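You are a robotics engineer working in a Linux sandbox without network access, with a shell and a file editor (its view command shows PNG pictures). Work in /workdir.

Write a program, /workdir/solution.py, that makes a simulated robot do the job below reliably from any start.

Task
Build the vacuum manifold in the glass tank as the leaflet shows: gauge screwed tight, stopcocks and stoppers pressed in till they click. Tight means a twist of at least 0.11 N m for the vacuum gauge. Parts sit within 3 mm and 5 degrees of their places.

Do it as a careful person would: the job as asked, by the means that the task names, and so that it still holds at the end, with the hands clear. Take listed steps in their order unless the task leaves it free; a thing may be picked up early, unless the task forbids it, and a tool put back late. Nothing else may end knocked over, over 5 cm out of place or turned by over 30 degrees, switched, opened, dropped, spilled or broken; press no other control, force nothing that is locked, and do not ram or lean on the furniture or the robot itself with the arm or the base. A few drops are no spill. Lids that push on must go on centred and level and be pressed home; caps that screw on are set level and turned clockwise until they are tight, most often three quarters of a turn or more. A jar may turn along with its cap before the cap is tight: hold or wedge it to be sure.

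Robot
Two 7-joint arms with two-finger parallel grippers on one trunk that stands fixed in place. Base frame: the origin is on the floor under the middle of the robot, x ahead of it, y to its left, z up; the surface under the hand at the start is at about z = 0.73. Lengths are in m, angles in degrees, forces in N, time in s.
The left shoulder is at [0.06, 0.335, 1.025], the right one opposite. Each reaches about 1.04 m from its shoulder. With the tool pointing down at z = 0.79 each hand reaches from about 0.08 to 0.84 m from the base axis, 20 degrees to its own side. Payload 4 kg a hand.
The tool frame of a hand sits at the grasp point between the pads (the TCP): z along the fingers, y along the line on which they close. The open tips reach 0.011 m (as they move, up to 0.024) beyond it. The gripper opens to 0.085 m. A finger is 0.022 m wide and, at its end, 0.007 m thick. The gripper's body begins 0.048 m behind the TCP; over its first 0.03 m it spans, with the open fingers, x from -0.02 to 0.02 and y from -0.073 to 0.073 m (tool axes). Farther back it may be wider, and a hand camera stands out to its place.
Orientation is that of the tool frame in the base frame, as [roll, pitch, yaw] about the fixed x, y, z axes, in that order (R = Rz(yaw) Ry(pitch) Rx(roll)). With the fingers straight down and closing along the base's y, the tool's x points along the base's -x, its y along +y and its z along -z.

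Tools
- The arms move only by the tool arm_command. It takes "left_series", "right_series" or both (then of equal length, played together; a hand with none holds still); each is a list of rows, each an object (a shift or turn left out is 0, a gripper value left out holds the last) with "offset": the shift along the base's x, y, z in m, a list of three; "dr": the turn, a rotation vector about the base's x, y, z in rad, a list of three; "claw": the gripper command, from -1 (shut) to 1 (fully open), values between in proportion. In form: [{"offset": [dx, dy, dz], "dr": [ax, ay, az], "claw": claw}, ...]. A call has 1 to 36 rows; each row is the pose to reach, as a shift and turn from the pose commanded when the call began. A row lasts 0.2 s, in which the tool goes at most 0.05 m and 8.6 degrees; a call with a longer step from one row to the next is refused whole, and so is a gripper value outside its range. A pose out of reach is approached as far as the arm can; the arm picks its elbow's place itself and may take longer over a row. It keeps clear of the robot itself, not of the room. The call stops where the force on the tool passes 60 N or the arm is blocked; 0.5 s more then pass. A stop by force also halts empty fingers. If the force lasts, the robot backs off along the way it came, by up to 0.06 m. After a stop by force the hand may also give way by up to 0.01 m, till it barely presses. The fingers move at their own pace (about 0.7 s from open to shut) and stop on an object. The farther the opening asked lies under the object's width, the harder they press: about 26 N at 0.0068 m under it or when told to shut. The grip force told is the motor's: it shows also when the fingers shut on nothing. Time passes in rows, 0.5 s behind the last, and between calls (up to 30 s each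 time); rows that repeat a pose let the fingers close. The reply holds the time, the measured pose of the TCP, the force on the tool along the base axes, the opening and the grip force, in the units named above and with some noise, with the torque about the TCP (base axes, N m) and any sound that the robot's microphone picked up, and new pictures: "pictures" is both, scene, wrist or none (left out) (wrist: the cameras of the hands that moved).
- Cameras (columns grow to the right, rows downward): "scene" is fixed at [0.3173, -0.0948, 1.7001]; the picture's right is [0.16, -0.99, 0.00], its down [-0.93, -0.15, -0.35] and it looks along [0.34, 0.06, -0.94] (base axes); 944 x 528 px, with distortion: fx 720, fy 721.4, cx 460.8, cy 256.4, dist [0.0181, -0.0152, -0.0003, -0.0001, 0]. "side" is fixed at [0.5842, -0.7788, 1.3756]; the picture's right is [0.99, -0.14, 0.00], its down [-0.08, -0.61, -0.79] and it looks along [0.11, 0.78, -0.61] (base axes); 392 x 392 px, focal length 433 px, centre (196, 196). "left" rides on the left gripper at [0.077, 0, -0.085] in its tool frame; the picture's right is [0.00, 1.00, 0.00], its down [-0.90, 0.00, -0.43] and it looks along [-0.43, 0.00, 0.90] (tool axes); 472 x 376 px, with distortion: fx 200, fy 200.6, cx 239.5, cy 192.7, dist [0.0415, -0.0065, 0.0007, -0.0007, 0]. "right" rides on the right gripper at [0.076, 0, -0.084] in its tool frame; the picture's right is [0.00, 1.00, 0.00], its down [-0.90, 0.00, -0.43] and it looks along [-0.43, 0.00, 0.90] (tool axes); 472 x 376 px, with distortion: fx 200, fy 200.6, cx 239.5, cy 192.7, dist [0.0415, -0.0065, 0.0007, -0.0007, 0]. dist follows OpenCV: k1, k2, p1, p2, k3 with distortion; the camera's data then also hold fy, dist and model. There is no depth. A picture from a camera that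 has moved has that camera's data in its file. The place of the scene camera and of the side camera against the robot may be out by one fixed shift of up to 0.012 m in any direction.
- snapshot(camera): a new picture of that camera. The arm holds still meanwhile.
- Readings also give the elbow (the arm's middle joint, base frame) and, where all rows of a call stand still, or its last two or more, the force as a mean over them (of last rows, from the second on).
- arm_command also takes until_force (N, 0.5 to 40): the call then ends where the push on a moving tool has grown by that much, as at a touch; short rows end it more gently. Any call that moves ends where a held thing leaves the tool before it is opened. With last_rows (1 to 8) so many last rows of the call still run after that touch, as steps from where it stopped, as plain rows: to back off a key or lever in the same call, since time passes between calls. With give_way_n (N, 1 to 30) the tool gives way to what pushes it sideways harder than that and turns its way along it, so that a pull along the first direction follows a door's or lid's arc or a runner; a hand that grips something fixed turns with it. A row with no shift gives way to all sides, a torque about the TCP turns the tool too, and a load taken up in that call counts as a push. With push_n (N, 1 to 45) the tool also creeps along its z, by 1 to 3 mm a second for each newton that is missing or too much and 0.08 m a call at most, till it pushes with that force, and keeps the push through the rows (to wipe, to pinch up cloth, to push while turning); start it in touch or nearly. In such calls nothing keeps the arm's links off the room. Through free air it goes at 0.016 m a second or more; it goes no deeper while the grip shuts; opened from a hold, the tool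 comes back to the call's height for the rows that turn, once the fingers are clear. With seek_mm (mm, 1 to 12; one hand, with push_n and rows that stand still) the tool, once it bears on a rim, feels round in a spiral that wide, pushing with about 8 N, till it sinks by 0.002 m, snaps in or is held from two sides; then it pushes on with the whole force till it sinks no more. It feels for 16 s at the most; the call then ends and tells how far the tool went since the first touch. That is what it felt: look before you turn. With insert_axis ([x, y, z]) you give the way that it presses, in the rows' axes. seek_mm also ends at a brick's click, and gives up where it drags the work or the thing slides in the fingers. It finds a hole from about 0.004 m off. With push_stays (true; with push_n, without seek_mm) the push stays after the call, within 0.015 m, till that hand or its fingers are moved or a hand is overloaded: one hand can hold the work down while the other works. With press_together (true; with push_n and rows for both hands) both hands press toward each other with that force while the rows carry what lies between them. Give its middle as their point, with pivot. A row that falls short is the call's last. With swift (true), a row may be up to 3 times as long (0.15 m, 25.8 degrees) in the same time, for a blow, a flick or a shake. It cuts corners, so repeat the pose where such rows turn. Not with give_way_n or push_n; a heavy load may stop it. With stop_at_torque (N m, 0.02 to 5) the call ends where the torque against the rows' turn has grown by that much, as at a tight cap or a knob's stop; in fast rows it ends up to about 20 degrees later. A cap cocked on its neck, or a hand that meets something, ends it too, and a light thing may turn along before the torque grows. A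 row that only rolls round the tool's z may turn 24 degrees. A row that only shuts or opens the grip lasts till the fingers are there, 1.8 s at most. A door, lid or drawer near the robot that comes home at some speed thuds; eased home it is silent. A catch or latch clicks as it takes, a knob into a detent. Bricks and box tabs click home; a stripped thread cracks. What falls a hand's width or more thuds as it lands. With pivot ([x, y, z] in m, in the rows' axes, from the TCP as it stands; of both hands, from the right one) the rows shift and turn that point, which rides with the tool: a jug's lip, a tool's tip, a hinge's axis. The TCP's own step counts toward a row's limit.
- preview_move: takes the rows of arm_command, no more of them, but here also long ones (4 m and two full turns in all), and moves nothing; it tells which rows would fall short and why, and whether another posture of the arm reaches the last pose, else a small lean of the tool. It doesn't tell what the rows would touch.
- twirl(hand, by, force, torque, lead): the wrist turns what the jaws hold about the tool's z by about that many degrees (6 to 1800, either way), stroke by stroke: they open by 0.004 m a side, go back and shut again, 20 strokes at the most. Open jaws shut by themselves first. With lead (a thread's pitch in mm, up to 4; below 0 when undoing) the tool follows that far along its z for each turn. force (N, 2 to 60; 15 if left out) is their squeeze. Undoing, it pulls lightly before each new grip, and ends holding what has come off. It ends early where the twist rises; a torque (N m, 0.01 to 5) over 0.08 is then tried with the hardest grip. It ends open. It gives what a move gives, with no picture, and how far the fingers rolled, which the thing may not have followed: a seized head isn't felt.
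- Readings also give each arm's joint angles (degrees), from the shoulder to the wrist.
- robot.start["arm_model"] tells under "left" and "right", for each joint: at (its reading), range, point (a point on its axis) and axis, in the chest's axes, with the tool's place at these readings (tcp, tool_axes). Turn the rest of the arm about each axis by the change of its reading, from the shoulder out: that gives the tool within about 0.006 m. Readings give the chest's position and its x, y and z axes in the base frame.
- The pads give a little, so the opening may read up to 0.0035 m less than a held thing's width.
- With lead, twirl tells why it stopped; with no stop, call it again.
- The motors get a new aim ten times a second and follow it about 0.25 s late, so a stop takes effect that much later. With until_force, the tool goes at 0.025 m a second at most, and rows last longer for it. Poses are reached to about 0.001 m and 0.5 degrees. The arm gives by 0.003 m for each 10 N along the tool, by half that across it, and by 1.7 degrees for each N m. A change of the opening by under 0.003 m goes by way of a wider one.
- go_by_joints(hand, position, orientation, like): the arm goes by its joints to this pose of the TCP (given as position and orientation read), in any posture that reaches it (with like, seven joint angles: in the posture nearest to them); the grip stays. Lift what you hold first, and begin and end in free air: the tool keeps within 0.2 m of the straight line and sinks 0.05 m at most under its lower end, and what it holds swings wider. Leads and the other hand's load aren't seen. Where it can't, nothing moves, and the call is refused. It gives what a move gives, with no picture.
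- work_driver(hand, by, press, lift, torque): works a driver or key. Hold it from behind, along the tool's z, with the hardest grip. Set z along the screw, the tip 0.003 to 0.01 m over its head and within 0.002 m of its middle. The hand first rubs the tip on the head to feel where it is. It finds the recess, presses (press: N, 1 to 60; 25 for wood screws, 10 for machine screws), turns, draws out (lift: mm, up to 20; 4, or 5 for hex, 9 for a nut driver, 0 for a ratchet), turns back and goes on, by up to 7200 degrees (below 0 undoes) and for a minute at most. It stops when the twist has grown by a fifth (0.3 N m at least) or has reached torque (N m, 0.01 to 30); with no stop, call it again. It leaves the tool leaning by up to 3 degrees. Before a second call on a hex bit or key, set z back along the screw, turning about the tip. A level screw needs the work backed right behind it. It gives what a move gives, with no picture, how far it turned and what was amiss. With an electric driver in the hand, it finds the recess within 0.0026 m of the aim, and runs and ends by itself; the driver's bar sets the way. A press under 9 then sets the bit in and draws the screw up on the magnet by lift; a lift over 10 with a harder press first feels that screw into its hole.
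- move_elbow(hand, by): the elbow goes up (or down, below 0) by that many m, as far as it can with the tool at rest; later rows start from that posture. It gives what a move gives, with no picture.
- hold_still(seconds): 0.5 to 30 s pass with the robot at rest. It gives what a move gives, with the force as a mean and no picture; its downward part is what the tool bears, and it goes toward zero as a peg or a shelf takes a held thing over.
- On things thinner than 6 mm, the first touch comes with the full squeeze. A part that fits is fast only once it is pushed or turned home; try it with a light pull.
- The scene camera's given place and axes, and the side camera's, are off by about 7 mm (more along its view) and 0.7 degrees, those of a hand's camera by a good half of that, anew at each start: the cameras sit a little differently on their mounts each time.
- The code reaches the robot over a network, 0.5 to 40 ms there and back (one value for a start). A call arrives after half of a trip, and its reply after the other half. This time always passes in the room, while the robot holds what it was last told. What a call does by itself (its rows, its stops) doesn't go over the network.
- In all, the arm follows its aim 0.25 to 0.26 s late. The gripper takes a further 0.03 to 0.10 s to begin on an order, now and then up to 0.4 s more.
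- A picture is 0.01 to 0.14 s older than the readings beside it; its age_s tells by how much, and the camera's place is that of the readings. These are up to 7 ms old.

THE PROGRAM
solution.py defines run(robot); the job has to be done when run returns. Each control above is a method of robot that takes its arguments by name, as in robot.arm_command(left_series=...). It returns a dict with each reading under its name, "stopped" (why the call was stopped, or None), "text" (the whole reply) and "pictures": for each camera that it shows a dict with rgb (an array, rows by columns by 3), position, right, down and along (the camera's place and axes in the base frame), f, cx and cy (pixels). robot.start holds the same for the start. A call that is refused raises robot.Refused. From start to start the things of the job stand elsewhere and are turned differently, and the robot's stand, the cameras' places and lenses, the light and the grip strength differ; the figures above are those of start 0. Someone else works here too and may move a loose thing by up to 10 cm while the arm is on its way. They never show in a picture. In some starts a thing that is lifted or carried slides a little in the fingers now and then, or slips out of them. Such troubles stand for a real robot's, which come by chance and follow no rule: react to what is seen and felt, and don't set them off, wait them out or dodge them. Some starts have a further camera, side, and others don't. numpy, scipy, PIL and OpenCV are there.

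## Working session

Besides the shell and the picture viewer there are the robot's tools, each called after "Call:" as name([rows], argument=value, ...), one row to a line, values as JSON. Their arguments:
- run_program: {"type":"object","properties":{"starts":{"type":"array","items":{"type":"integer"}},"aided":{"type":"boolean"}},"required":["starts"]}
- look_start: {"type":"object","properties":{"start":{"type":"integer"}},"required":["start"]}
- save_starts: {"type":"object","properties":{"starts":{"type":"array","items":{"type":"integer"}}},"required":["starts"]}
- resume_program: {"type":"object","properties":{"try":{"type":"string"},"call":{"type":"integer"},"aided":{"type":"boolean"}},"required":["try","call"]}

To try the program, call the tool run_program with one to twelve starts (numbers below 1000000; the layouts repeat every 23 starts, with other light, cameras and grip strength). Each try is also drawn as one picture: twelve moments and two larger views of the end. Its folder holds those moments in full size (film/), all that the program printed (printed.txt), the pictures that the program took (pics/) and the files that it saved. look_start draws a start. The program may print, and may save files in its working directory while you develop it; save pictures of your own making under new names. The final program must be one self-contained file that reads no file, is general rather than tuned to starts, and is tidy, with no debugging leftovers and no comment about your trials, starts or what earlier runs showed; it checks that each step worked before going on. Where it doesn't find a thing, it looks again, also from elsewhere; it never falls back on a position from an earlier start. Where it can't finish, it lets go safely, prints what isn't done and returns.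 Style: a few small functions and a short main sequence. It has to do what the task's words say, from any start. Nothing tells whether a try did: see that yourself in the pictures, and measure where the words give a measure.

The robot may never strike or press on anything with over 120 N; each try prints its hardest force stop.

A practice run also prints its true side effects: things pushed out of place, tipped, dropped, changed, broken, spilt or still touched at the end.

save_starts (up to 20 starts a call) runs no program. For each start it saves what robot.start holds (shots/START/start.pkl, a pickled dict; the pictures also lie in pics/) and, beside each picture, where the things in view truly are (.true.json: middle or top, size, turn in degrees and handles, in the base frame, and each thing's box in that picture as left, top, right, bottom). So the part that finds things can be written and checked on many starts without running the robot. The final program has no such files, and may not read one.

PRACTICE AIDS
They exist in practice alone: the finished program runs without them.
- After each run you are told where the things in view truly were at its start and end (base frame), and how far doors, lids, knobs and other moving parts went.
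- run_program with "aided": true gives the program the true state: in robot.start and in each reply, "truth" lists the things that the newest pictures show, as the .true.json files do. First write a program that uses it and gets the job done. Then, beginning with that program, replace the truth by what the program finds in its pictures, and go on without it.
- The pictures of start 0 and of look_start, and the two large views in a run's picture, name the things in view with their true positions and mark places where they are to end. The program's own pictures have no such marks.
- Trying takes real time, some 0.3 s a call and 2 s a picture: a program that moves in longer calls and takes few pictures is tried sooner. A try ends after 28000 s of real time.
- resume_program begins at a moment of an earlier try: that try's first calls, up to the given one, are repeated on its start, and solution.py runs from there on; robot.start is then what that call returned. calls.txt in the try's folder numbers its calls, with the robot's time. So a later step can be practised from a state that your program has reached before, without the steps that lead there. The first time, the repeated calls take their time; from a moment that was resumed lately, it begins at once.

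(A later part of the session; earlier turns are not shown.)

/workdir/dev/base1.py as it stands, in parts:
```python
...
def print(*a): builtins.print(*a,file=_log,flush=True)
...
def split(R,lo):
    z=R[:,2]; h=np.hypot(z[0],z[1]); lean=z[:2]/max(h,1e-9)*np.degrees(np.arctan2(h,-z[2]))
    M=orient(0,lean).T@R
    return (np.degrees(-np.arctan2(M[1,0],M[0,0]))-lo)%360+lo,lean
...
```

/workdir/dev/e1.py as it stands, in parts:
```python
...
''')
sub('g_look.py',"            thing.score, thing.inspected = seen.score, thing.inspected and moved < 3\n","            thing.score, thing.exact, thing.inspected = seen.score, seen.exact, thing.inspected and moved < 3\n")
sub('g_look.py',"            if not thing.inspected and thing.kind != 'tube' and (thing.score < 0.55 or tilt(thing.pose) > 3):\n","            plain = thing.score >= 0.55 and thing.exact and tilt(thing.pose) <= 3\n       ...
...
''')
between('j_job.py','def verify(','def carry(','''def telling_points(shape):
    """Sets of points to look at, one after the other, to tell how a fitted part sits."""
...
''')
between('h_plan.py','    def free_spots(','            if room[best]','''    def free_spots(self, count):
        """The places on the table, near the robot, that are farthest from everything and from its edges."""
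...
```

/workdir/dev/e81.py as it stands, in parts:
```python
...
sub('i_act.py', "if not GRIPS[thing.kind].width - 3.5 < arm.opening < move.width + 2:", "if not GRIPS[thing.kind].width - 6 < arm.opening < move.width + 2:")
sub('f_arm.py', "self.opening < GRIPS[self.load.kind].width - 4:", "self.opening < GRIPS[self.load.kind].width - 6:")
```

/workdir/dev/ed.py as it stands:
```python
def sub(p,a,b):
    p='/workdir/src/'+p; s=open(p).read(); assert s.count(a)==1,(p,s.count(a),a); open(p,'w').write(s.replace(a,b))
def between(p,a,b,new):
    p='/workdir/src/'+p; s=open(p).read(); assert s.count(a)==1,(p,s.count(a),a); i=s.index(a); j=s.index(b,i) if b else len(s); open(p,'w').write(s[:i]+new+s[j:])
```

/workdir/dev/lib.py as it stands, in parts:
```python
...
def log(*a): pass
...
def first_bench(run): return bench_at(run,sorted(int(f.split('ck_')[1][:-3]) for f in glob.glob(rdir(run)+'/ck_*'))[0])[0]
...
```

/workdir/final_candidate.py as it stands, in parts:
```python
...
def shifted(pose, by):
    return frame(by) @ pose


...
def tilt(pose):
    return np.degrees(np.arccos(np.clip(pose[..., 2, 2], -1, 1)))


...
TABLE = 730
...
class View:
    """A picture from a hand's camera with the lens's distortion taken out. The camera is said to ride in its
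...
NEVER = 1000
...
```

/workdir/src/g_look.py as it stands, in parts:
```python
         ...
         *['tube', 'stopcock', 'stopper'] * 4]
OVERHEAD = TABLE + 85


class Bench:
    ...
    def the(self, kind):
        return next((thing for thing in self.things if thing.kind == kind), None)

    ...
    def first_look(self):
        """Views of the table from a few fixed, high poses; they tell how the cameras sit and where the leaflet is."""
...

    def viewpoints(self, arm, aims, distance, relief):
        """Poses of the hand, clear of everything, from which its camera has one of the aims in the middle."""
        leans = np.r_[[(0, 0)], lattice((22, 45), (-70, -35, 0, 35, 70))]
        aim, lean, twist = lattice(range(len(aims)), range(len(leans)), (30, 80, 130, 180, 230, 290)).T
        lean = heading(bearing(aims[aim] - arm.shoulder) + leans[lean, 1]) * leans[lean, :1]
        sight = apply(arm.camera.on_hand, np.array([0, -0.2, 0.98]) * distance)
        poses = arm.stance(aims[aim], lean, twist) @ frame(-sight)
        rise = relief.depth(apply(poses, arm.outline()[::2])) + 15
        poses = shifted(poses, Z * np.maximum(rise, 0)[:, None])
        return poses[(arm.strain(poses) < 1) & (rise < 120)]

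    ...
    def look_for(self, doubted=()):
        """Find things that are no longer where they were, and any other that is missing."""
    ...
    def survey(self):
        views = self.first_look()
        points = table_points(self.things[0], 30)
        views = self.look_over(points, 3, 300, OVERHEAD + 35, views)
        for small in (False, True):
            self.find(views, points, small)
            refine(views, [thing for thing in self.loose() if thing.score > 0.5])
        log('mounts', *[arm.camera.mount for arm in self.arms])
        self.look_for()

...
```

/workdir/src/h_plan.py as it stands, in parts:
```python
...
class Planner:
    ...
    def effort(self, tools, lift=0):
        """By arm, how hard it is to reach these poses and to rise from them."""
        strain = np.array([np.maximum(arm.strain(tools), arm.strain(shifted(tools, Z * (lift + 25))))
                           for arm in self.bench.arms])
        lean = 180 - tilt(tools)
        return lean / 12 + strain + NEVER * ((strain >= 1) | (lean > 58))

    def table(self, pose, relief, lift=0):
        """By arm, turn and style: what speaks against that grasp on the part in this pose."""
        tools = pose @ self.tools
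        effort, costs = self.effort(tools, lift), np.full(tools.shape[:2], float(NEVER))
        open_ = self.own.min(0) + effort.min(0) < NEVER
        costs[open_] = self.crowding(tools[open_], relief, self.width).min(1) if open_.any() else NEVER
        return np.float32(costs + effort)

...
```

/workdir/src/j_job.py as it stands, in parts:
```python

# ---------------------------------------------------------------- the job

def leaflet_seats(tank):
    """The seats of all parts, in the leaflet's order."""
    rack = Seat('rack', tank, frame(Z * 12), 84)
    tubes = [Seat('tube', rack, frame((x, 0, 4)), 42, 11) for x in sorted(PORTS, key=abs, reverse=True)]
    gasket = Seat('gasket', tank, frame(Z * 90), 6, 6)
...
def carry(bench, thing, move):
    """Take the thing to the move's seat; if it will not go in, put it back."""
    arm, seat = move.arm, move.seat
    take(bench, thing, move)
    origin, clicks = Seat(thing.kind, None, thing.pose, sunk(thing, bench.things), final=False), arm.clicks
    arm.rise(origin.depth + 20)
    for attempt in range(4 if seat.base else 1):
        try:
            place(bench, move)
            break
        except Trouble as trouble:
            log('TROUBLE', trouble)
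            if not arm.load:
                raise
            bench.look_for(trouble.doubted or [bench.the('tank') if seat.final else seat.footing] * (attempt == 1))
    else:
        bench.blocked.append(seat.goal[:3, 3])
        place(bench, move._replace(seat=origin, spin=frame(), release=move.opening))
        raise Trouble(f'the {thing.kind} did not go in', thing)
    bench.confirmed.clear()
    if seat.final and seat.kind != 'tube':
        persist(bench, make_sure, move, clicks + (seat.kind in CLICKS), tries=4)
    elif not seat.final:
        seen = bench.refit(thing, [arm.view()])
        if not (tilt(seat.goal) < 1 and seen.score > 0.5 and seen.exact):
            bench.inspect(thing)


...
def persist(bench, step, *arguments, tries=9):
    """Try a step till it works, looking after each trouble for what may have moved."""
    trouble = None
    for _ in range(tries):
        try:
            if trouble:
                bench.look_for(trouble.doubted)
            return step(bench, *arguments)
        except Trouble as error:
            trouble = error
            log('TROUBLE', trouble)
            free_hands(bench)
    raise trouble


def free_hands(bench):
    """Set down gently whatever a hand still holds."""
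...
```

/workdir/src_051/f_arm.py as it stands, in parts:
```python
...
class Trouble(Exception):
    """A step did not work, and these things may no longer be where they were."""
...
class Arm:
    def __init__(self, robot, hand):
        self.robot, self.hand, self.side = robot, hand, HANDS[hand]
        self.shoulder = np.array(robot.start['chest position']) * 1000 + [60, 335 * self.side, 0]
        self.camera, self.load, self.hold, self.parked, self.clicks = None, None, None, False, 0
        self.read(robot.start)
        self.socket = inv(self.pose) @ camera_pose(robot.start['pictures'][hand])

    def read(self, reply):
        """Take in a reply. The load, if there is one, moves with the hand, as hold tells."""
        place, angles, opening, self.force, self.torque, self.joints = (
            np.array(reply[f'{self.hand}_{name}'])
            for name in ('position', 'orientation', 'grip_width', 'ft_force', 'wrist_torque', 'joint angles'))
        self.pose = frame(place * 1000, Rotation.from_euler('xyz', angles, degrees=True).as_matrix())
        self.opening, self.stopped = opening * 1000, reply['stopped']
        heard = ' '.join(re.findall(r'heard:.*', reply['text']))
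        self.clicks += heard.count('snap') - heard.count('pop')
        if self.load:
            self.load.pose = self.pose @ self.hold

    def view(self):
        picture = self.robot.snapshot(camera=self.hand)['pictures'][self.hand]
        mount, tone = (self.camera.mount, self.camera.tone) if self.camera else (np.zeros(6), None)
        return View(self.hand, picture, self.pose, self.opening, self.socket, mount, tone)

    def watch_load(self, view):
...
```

View /workdir/pics/a.png

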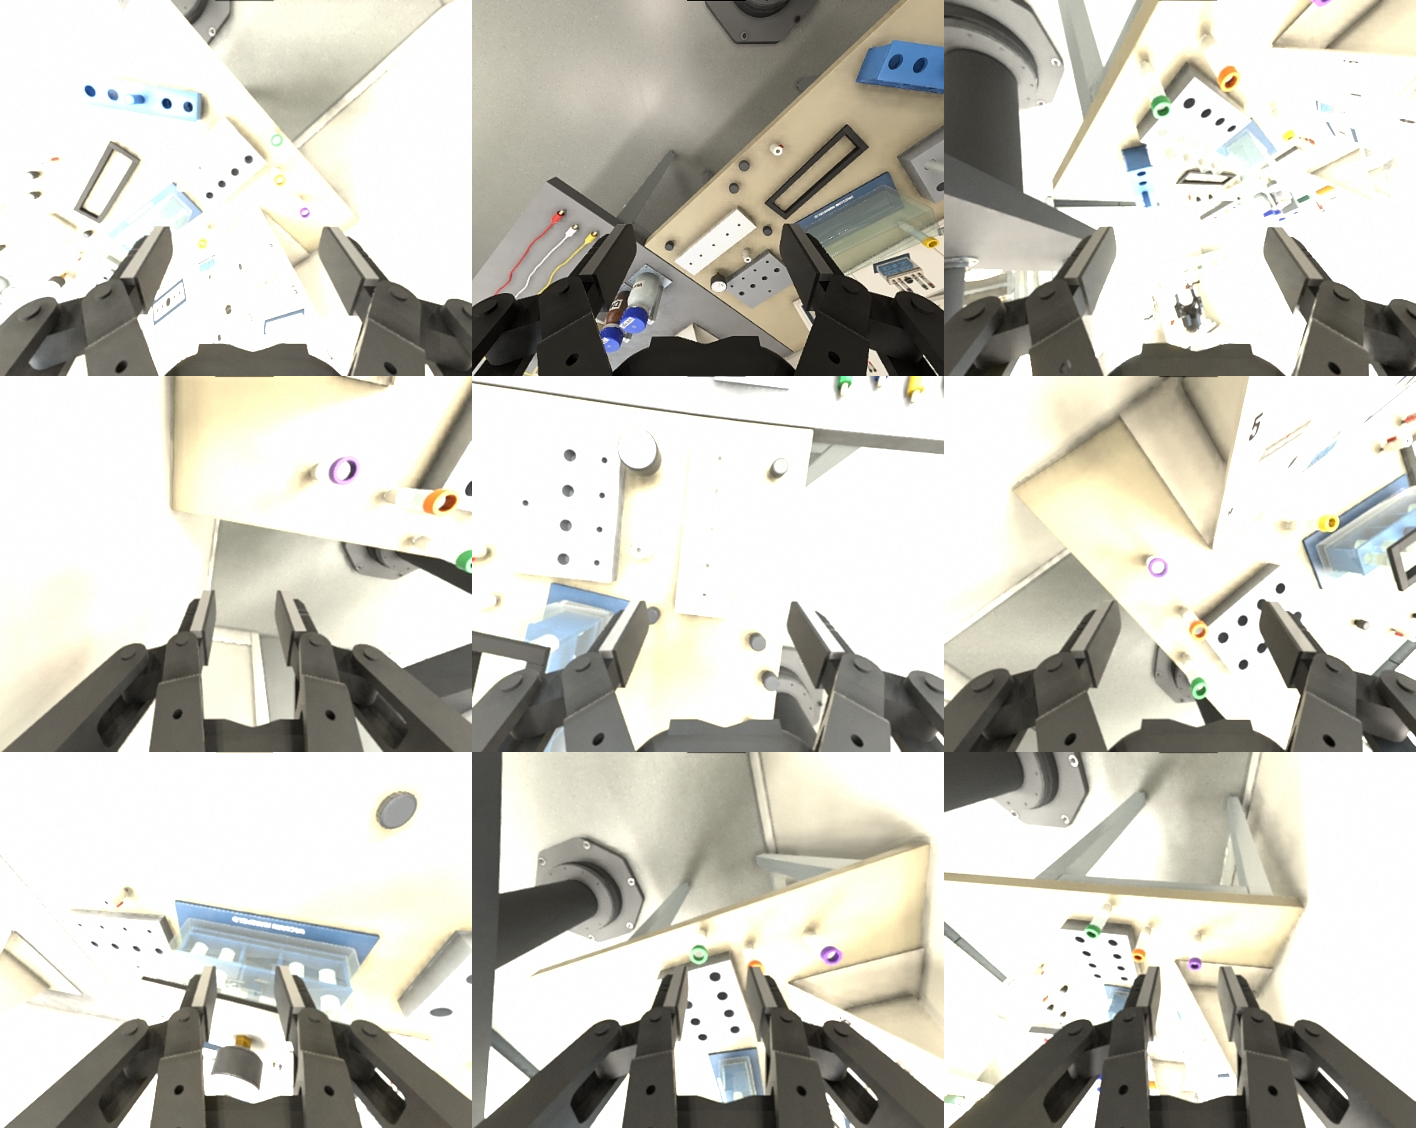

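```bash
cd /workdir/dev; cat > e2.py <<'E'
from ed import *
sub('f_arm.py',"        self.camera, self.load, self.hold, self.parked, self.clicks = None, None, None, False, 0\n","        self.camera, self.load, self.hold = None, None, None\n        self.parked, self.blind, self.clicks = False, False, 0\n")
sub('f_arm.py',"        self.opening, self.stopped = opening * 1000, reply['stopped']\n","        self.opening, self.stopped, self.time = opening * 1000, reply['stopped'], reply['time_s']\n")
sub('f_arm.py',"        return View(self.hand, picture, self.pose, self.opening, self.socket, mount, tone)\n","        view = View(self.hand, picture, self.pose, self.opening, self.socket, mount, tone)\n        view.valid &= not self.blind\n        return view\n")
sub('g_look.py',"OVERHEAD = TABLE + 85\n","OVERHEAD, GLARE = TABLE + 85, np.log(225)\n")
sub('g_look.py',"    def viewpoints(",'''    def usable(self, views):
        """The views, less those of a camera so overexposed that it is better to rely on the other one alone."""
        dimmer, brighter = sorted(self.arms, key=lambda arm: arm.camera.tone[0])
        brighter.blind = brighter.camera.tone[0] > GLARE > dimmer.camera.tone[0]
        brighter.camera.valid &= not brighter.blind
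        return [view for view in views if view.hand == dimmer.hand or not brighter.blind]

    def viewpoints(''')
sub('g_look.py',"        views = self.first_look()\n","        views = self.usable(self.first_look())\n")
between('h_plan.py',"        strain = np.array([np.maximum(arm.strain(tools)","    def table(",'''        lean, efforts = 180 - tilt(tools), []
        for arm in self.bench.arms:
            strain = np.maximum(arm.strain(tools), arm.strain(shifted(tools, Z * (lift + 25))))
            efforts.append(lean / 12 + strain + 5 * arm.blind + NEVER * ((strain >= 1) | (lean > 58)))
        return np.array(efforts)

''')
sub('j_job.py',"            bench.look_for(trouble.doubted or [bench.the('tank') if seat.final else seat.footing] * (attempt == 1))\n","            doubted = trouble.doubted or [bench.the('tank') if seat.final else seat.footing] * (attempt == 1)\n            bench.look_for(doubted)\n")
sub('j_job.py',"        raise Trouble(f'the {thing.kind} did not go in', thing)\n","        raise Trouble(f'the {thing.kind} did not go in', thing, *doubted)\n")
sub('j_job.py',"            free_hands(bench)\n    raise trouble\n","            free_hands(bench)\n            if max(arm.time for arm in bench.arms) > PATIENCE:\n                break\n    raise trouble\n")
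sub('j_job.py',"# ---------------------------------------------------------------- the job\n\n","# ---------------------------------------------------------------- the job\n\nPATIENCE = 3300\n\n\n")
sub('j_job.py','"""Try a step till it works, looking after each trouble for what may have moved."""','"""Try a step till it works or PATIENCE seconds have passed, looking after each trouble for what may have moved."""')
E
python3 e2.py; cd ..; python3 - <<'E'
import glob,re
T=[]
for r in glob.glob('runs/0[45]*_start*/calls.txt'):
    l=open(r).read().strip().split('\n')[-1].split(); T.append((float(l[1]),r[5:-10]))
print(sorted(T)[-14:])
E
cat > dev/t94.py <<'E'
from lib import *
tones_=[]
for r in sorted(glob.glob('/workdir/runs/04[6-8]_*')+glob.glob('/workdir/runs/05[03]_*')):
    try: b=first_bench(r.split('/')[-1]); tones_+= [(round(float(a.camera.tone[0]),2),r[-8:]) for a in b.arms]
    except Exception as e: pass
print(sorted(tones_)[-8:], GLARE)
E
cd dev; python3 t94.py; grep -n "time_s" ../runs/053_start157/log.txt | head -2; grep -n "def go_by\|time_s" debug.py | head
```

```text
[(1288.3, '050_start138'), (1300.2, '041_start42'), (1318.3, '053_start165'), (1331.9, '048_start119'), (1459.8, '047_start64'), (1465.2, '040_start11'), (1472.1, '048_start117'), (1478.5, '046_start76'), (1515.4, '046_start89'), (1721.2, '046_start65'), (2154.1, '048_start123'), (2511.3, '041_start67'), (2670.6, '051_start153'), (6898.1, '053_start164')]
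[(5.15, 'start119'), (5.16, '_start64'), (5.17, 'start117'), (5.18, 'start137'), (5.18, 'start161'), (5.19, 'start162'), (5.22, '_start69'), (5.55, 'start164')] 5.41610040220442
24:            s.last.update(r); _calls[0] += 1; _now[0] = r.get('time_s', _now[0])
25:            ex = [l for l in r['text'].split('\n') if l and not any(l.startswith(k) for k in ('left_', 'right_', 'time_s', 'chest', 'left joints', 'right joints'))]
```

```bash
cd /workdir && cat dev/e2.py | head -150 && ls runs | tail -5
```

```text
from ed import *
sub('f_arm.py',"        self.camera, self.load, self.hold, self.parked, self.clicks = None, None, None, False, 0\n","        self.camera, self.load, self.hold = None, None, None\n        self.parked, self.blind, self.clicks = False, False, 0\n")
sub('f_arm.py',"        self.opening, self.stopped = opening * 1000, reply['stopped']\n","        self.opening, self.stopped, self.time = opening * 1000, reply['stopped'], reply['time_s']\n")
sub('f_arm.py',"        return View(self.hand, picture, self.pose, self.opening, self.socket, mount, tone)\n","        view = View(self.hand, picture, self.pose, self.opening, self.socket, mount, tone)\n        view.valid &= not self.blind\n        return view\n")
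sub('g_look.py',"OVERHEAD = TABLE + 85\n","OVERHEAD, GLARE = TABLE + 85, np.log(225)\n")
sub('g_look.py',"    def viewpoints(",'''    def usable(self, views):
        """The views, less those of a camera so overexposed that it is better to rely on the other one alone."""
        dimmer, brighter = sorted(self.arms, key=lambda arm: arm.camera.tone[0])
        brighter.blind = brighter.camera.tone[0] > GLARE > dimmer.camera.tone[0]
        brighter.camera.valid &= not brighter.blind
        return [view for view in views if view.hand == dimmer.hand or not brighter.blind]

    def viewpoints(''')
sub('g_look.py',"        views = self.first_look()\n","        views = self.usable(self.first_look())\n")
between('h_plan.py',"        strain = np.array([np.maximum(arm.strain(tools)","    def table(",'''        lean, efforts = 180 - tilt(tools), []
        for arm in self.bench.arms:
            strain = np.maximum(arm.strain(tools), arm.strain(shifted(tools, Z * (lift + 25))))
            efforts.append(lean / 12 + strain + 5 * arm.blind + NEVER * ((strain >= 1) | (lean > 58)))
        return np.array(efforts)

''')
sub('j_job.py',"            bench.look_for(trouble.doubted or [bench.the('tank') if seat.final else seat.footing] * (attempt == 1))\n","            doubted = trouble.doubted or [bench.the('tank') if seat.final else seat.footing] * (attempt == 1)\n            bench.look_for(doubted)\n")
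sub('j_job.py',"        raise Trouble(f'the {thing.kind} did not go in', thing)\n","        raise Trouble(f'the {thing.kind} did not go in', thing, *doubted)\n")
sub('j_job.py',"            free_hands(bench)\n    raise trouble\n","            free_hands(bench)\n            if max(arm.time for arm in bench.arms) > PATIENCE:\n                break\n    raise trouble\n")
sub('j_job.py',"# ---------------------------------------------------------------- the job\n\n","# ---------------------------------------------------------------- the job\n\nPATIENCE = 3300\n\n\n")
sub('j_job.py','"""Try a step till it works, looking after each trouble for what may have moved."""','"""Try a step till it works or PATIENCE seconds have passed, looking after each trouble for what may have moved."""')
053_start162
053_start163
053_start164
053_start165
053_start166
```

```bash
cd /workdir && diff -r src_051 src | head -400
```

```text
diff -r src_051/d_find.py src/d_find.py
278c278,279
<     """Turn a stopcock about its axis to where the views show its lever, and note whether they do so clearly."""
---
>     """Turn a stopcock about its axis to where the views show its lever, and note whether they do so exactly.
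>     Between the pads it cannot turn far."""
280,281c281,282
<         angles = np.arange(-72, 73, 4)
<         match = sum(lever_match(thing, view, things, angles) for view in views) - np.abs(angles) / 20
---
>         angles = np.arange(-180, 180, 4) if pads is None else np.arange(-72, 73, 4)
>         match = sum(lever_match(thing, view, things, angles) for view in views) - np.minimum(np.abs(angles) / 20, 4)
283,284c284,285
<         thing.exact = match.max() > max(match[np.abs(angles - best) > 15].max(), 0) + 8
<         if thing.exact:
---
>         thing.exact = match.max() > max(match[heading(angles) @ heading(best) < 0.97].max(), 0) + 8
>         if thing.exact or pads is None and match.max() > max(match[np.abs(angles) < 30].max(), 0) + 5:
diff -r src_051/f_arm.py src/f_arm.py
35c35,36
<         self.camera, self.load, self.hold, self.parked, self.clicks = None, None, None, False, 0
---
>         self.camera, self.load, self.hold = None, None, None
>         self.parked, self.blind, self.clicks = False, False, 0
45c46
<         self.opening, self.stopped = opening * 1000, reply['stopped']
---
>         self.opening, self.stopped, self.time = opening * 1000, reply['stopped'], reply['time_s']
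54c55,57
<         return View(self.hand, picture, self.pose, self.opening, self.socket, mount, tone)
---
>         view = View(self.hand, picture, self.pose, self.opening, self.socket, mount, tone)
>         view.valid &= not self.blind
>         return view
diff -r src_051/g_look.py src/g_look.py
8c8
< OVERHEAD = TABLE + 85
---
> OVERHEAD, GLARE = TABLE + 85, np.log(225)
75a76,82
>     def usable(self, views):
>         """The views, less those of a camera so overexposed that it is better to rely on the other one alone."""
>         dimmer, brighter = sorted(self.arms, key=lambda arm: arm.camera.tone[0])
>         brighter.blind = brighter.camera.tone[0] > GLARE > dimmer.camera.tone[0]
>         brighter.camera.valid &= not brighter.blind
>         return [view for view in views if view.hand == dimmer.hand or not brighter.blind]
> 
153c160
<             thing.score, thing.inspected = seen.score, thing.inspected and moved < 3
---
>             thing.score, thing.exact, thing.inspected = seen.score, seen.exact, thing.inspected and moved < 3
169c176,177
<             if not thing.inspected and thing.kind != 'tube' and (thing.score < 0.55 or tilt(thing.pose) > 3):
---
>             plain = thing.score >= 0.55 and thing.exact and tilt(thing.pose) <= 3
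>             if not (plain or thing.inspected or thing.kind == 'tube'):
198c206
<         views = self.first_look()
---
>         views = self.usable(self.first_look())
diff -r src_051/h_plan.py src/h_plan.py
94,97c94,98
<         strain = np.array([np.maximum(arm.strain(tools), arm.strain(shifted(tools, Z * (lift + 25))))
<                            for arm in self.bench.arms])
<         lean = 180 - tilt(tools)
<         return lean / 12 + strain + NEVER * ((strain >= 1) | (lean > 58))
---
>         lean, efforts = 180 - tilt(tools), []
>         for arm in self.bench.arms:
>             strain = np.maximum(arm.strain(tools), arm.strain(shifted(tools, Z * (lift + 25))))
>             efforts.append(lean / 12 + strain + 5 * arm.blind + NEVER * ((strain >= 1) | (lean > 58)))
>         return np.array(efforts)
113,114c114,118
<         """The places on the table, near the robot, that are farthest from everything."""
<         spots = apply(self.others[0].table, lattice(spread(-290, 290, 8), spread(-335, -40, 8), [0]))
---
>         """The places on the table, near the robot, that are farthest from everything and from its edges."""
>         cells = lattice(spread(-290, 290, 8), spread(-335, -40, 8), [0])
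>         spots = apply(self.others[0].table, cells)
>         inside = np.minimum(TABLE_HALF - np.abs(cells[:, 0]), cells[:, 1] - TABLE_FRONT)
>         handy = 0.4 * np.minimum(inside, 80) - norm(spots - [520, 0, TABLE]) / 20
118c122
<             best = np.argmax(np.minimum(room, 80) - norm(spots - [520, 0, TABLE]) / 20)
---
>             best = np.argmax(np.minimum(room, 80) + handy - NEVER * (room < self.thing.shape.radius + 6))
diff -r src_051/i_act.py src/i_act.py
224,226c224,226
< def reseat(bench, move, clicks):
<     """Grip a fitted part again, turn it to where it belongs and press till all that popped out has clicked in."""
<     arm, part = move.arm, move.seat.thing
---
> def reseat(bench, part, move, clicks):
>     """Grip a fitted part again, turn it to the move's seat and press till all that popped out has clicked in."""
>     arm = move.arm
229c229,231
<         arm.follow([turned(arm.pose, 1.1 * gap(part.pose, move.seat.goal)[1], part.pose[:3, 3])] * 2)
---
>         angle = gap(part.pose, move.seat.goal)[1][2]
>         angles = spread(0, angle + np.clip(angle / 10, -0.5, 0.5), 6)
>         arm.follow(turned(arm.pose, np.outer([*angles, angles[-1]], Z), part.pose[:3, 3]))
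diff -r src_051/j_job.py src/j_job.py
4a5,7
> PATIENCE = 3300
> 
> 
36a40,45
> def telling_points(shape):
>     """Sets of points to look at, one after the other, to tell how a fitted part sits."""
>     lever = shape.skin[shape.colours == 'red'][::2] * [1, 1.1, 1]
>     return [lever, ring(12, 3) * 12 + Z * 19] if len(lever) else [shape.edges[::6, 0] + Z]
> 
> 
44,49c53,56
<         if amiss(seat) or not seen[seat].exact:
<             shape = seat.thing.shape
<             lever = shape.skin[shape.colours == 'red'][::2] * [1, 1.1, 1]
<             points = lever if len(lever) else shape.edges[::6, 0] + Z
<             views = bench.look_over(apply(seat.goal, points), 1.5, 170, views=views)
<             seen[seat] = bench.refit(seat.thing, views)
---
>         for points in telling_points(seat.thing.shape):
>             if amiss(seat) or not seen[seat].exact:
>                 views = bench.look_over(apply(seat.thing.pose, points), 1.5, 170, views=views)
>                 seen[seat] = bench.refit(seat.thing, views)
57a65,66
>         elif not seen[seat].exact:
>             print('Not sure: the lever of a stopcock does not show clearly.')
60a70,79
> def regrip(bench, move, askew):
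>     """A move that grips a fitted part anew and turns it by this angle, or as much of it as one grip can do."""
>     part, goal = move.seat.thing, move.seat.goal
>     onward = Seat(part.kind, None, turned(goal, Z * (np.clip(askew, -40, 40) - askew), goal[:3, 3]))
>     for other in itertools.islice(Planner(bench, part).moves(onward, 0), 12 * (part.kind == 'stopcock')):
>         if other.arm is move.arm and feasible(bench, part, other):
>             return other
>     return move._replace(grasp=move.spin @ move.grasp, opening=move.release, seat=onward) if abs(askew) < 30 else None
> 
> 
63,67c82,85
<     arm, seat, part = move.arm, move.seat, move.seat.thing
<     for allowed in (2.5, 2.5, 3.5, 4, 4.5):
<         seen, = verify(bench, [seat], [arm.view()])
<         askew = part.kind == 'stopcock' and seen.exact and norm(gap(seen.pose, seat.goal)[1]) > allowed
<         if not seat.thing or not askew and arm.clicks >= clicks:
---
>     arm, seat = move.arm, move.seat
>     for allowed in (2, 2.5, 2.5, 3, 3, 3.5, 3.5, 4, 4.5):
>         seen = verify(bench, [seat], [arm.view()])[0] if seat.thing else None
>         if not seat.thing:
69,74c87,95
<         part.pose = seen.pose
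<         others = itertools.islice(Planner(bench, part).moves(seat, 0), 8 * (part.kind == 'stopcock'))
<         same = move._replace(grasp=move.spin @ move.grasp, opening=move.release)
<         again = next((other for other in others if other.arm is arm and feasible(bench, part, other)), same)
<         reseat(bench, again, clicks)
<     print(f'Not done: a {part.kind} is not squarely clicked in.')
---
>         askew = gap(seen.pose, seat.goal)[1][2] * (seat.kind == 'stopcock')
>         if abs(askew) < (allowed if seen.exact else 20) and arm.clicks >= clicks:
>             return
>         seat.thing.pose = seen.pose
>         again = regrip(bench, move, askew)
>         if not again:
>             break
>         reseat(bench, seat.thing, again, clicks)
>     print(f'Not done: a {seat.kind} is not squarely clicked in.')
91c112,113
<             bench.look_for(trouble.doubted or [bench.the('tank') if seat.final else seat.footing] * (attempt == 1))
---
>             doubted = trouble.doubted or [bench.the('tank') if seat.final else seat.footing] * (attempt == 1)
>             bench.look_for(doubted)
95c117
<         raise Trouble(f'the {thing.kind} did not go in', thing)
---
>         raise Trouble(f'the {thing.kind} did not go in', thing, *doubted)
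98,100c120,124
<         make_sure(bench, move, clicks + (seat.kind in CLICKS))
<     elif not seat.final and (tilt(seat.goal) > 1 or not bench.refit(thing, [arm.view()]).score > 0.5):
<         bench.inspect(thing)
---
>         persist(bench, make_sure, move, clicks + (seat.kind in CLICKS), tries=4)
>     elif not seat.final:
>         seen = bench.refit(thing, [arm.view()])
>         if not (tilt(seat.goal) < 1 and seen.score > 0.5 and seen.exact):
>             bench.inspect(thing)
176c200
<     """Try a step till it works, looking after each trouble for what may have moved."""
---
>     """Try a step till it works or PATIENCE seconds have passed, looking after each trouble for what may have moved."""
186a211,212
>             if max(arm.time for arm in bench.arms) > PATIENCE:
>                 break
```

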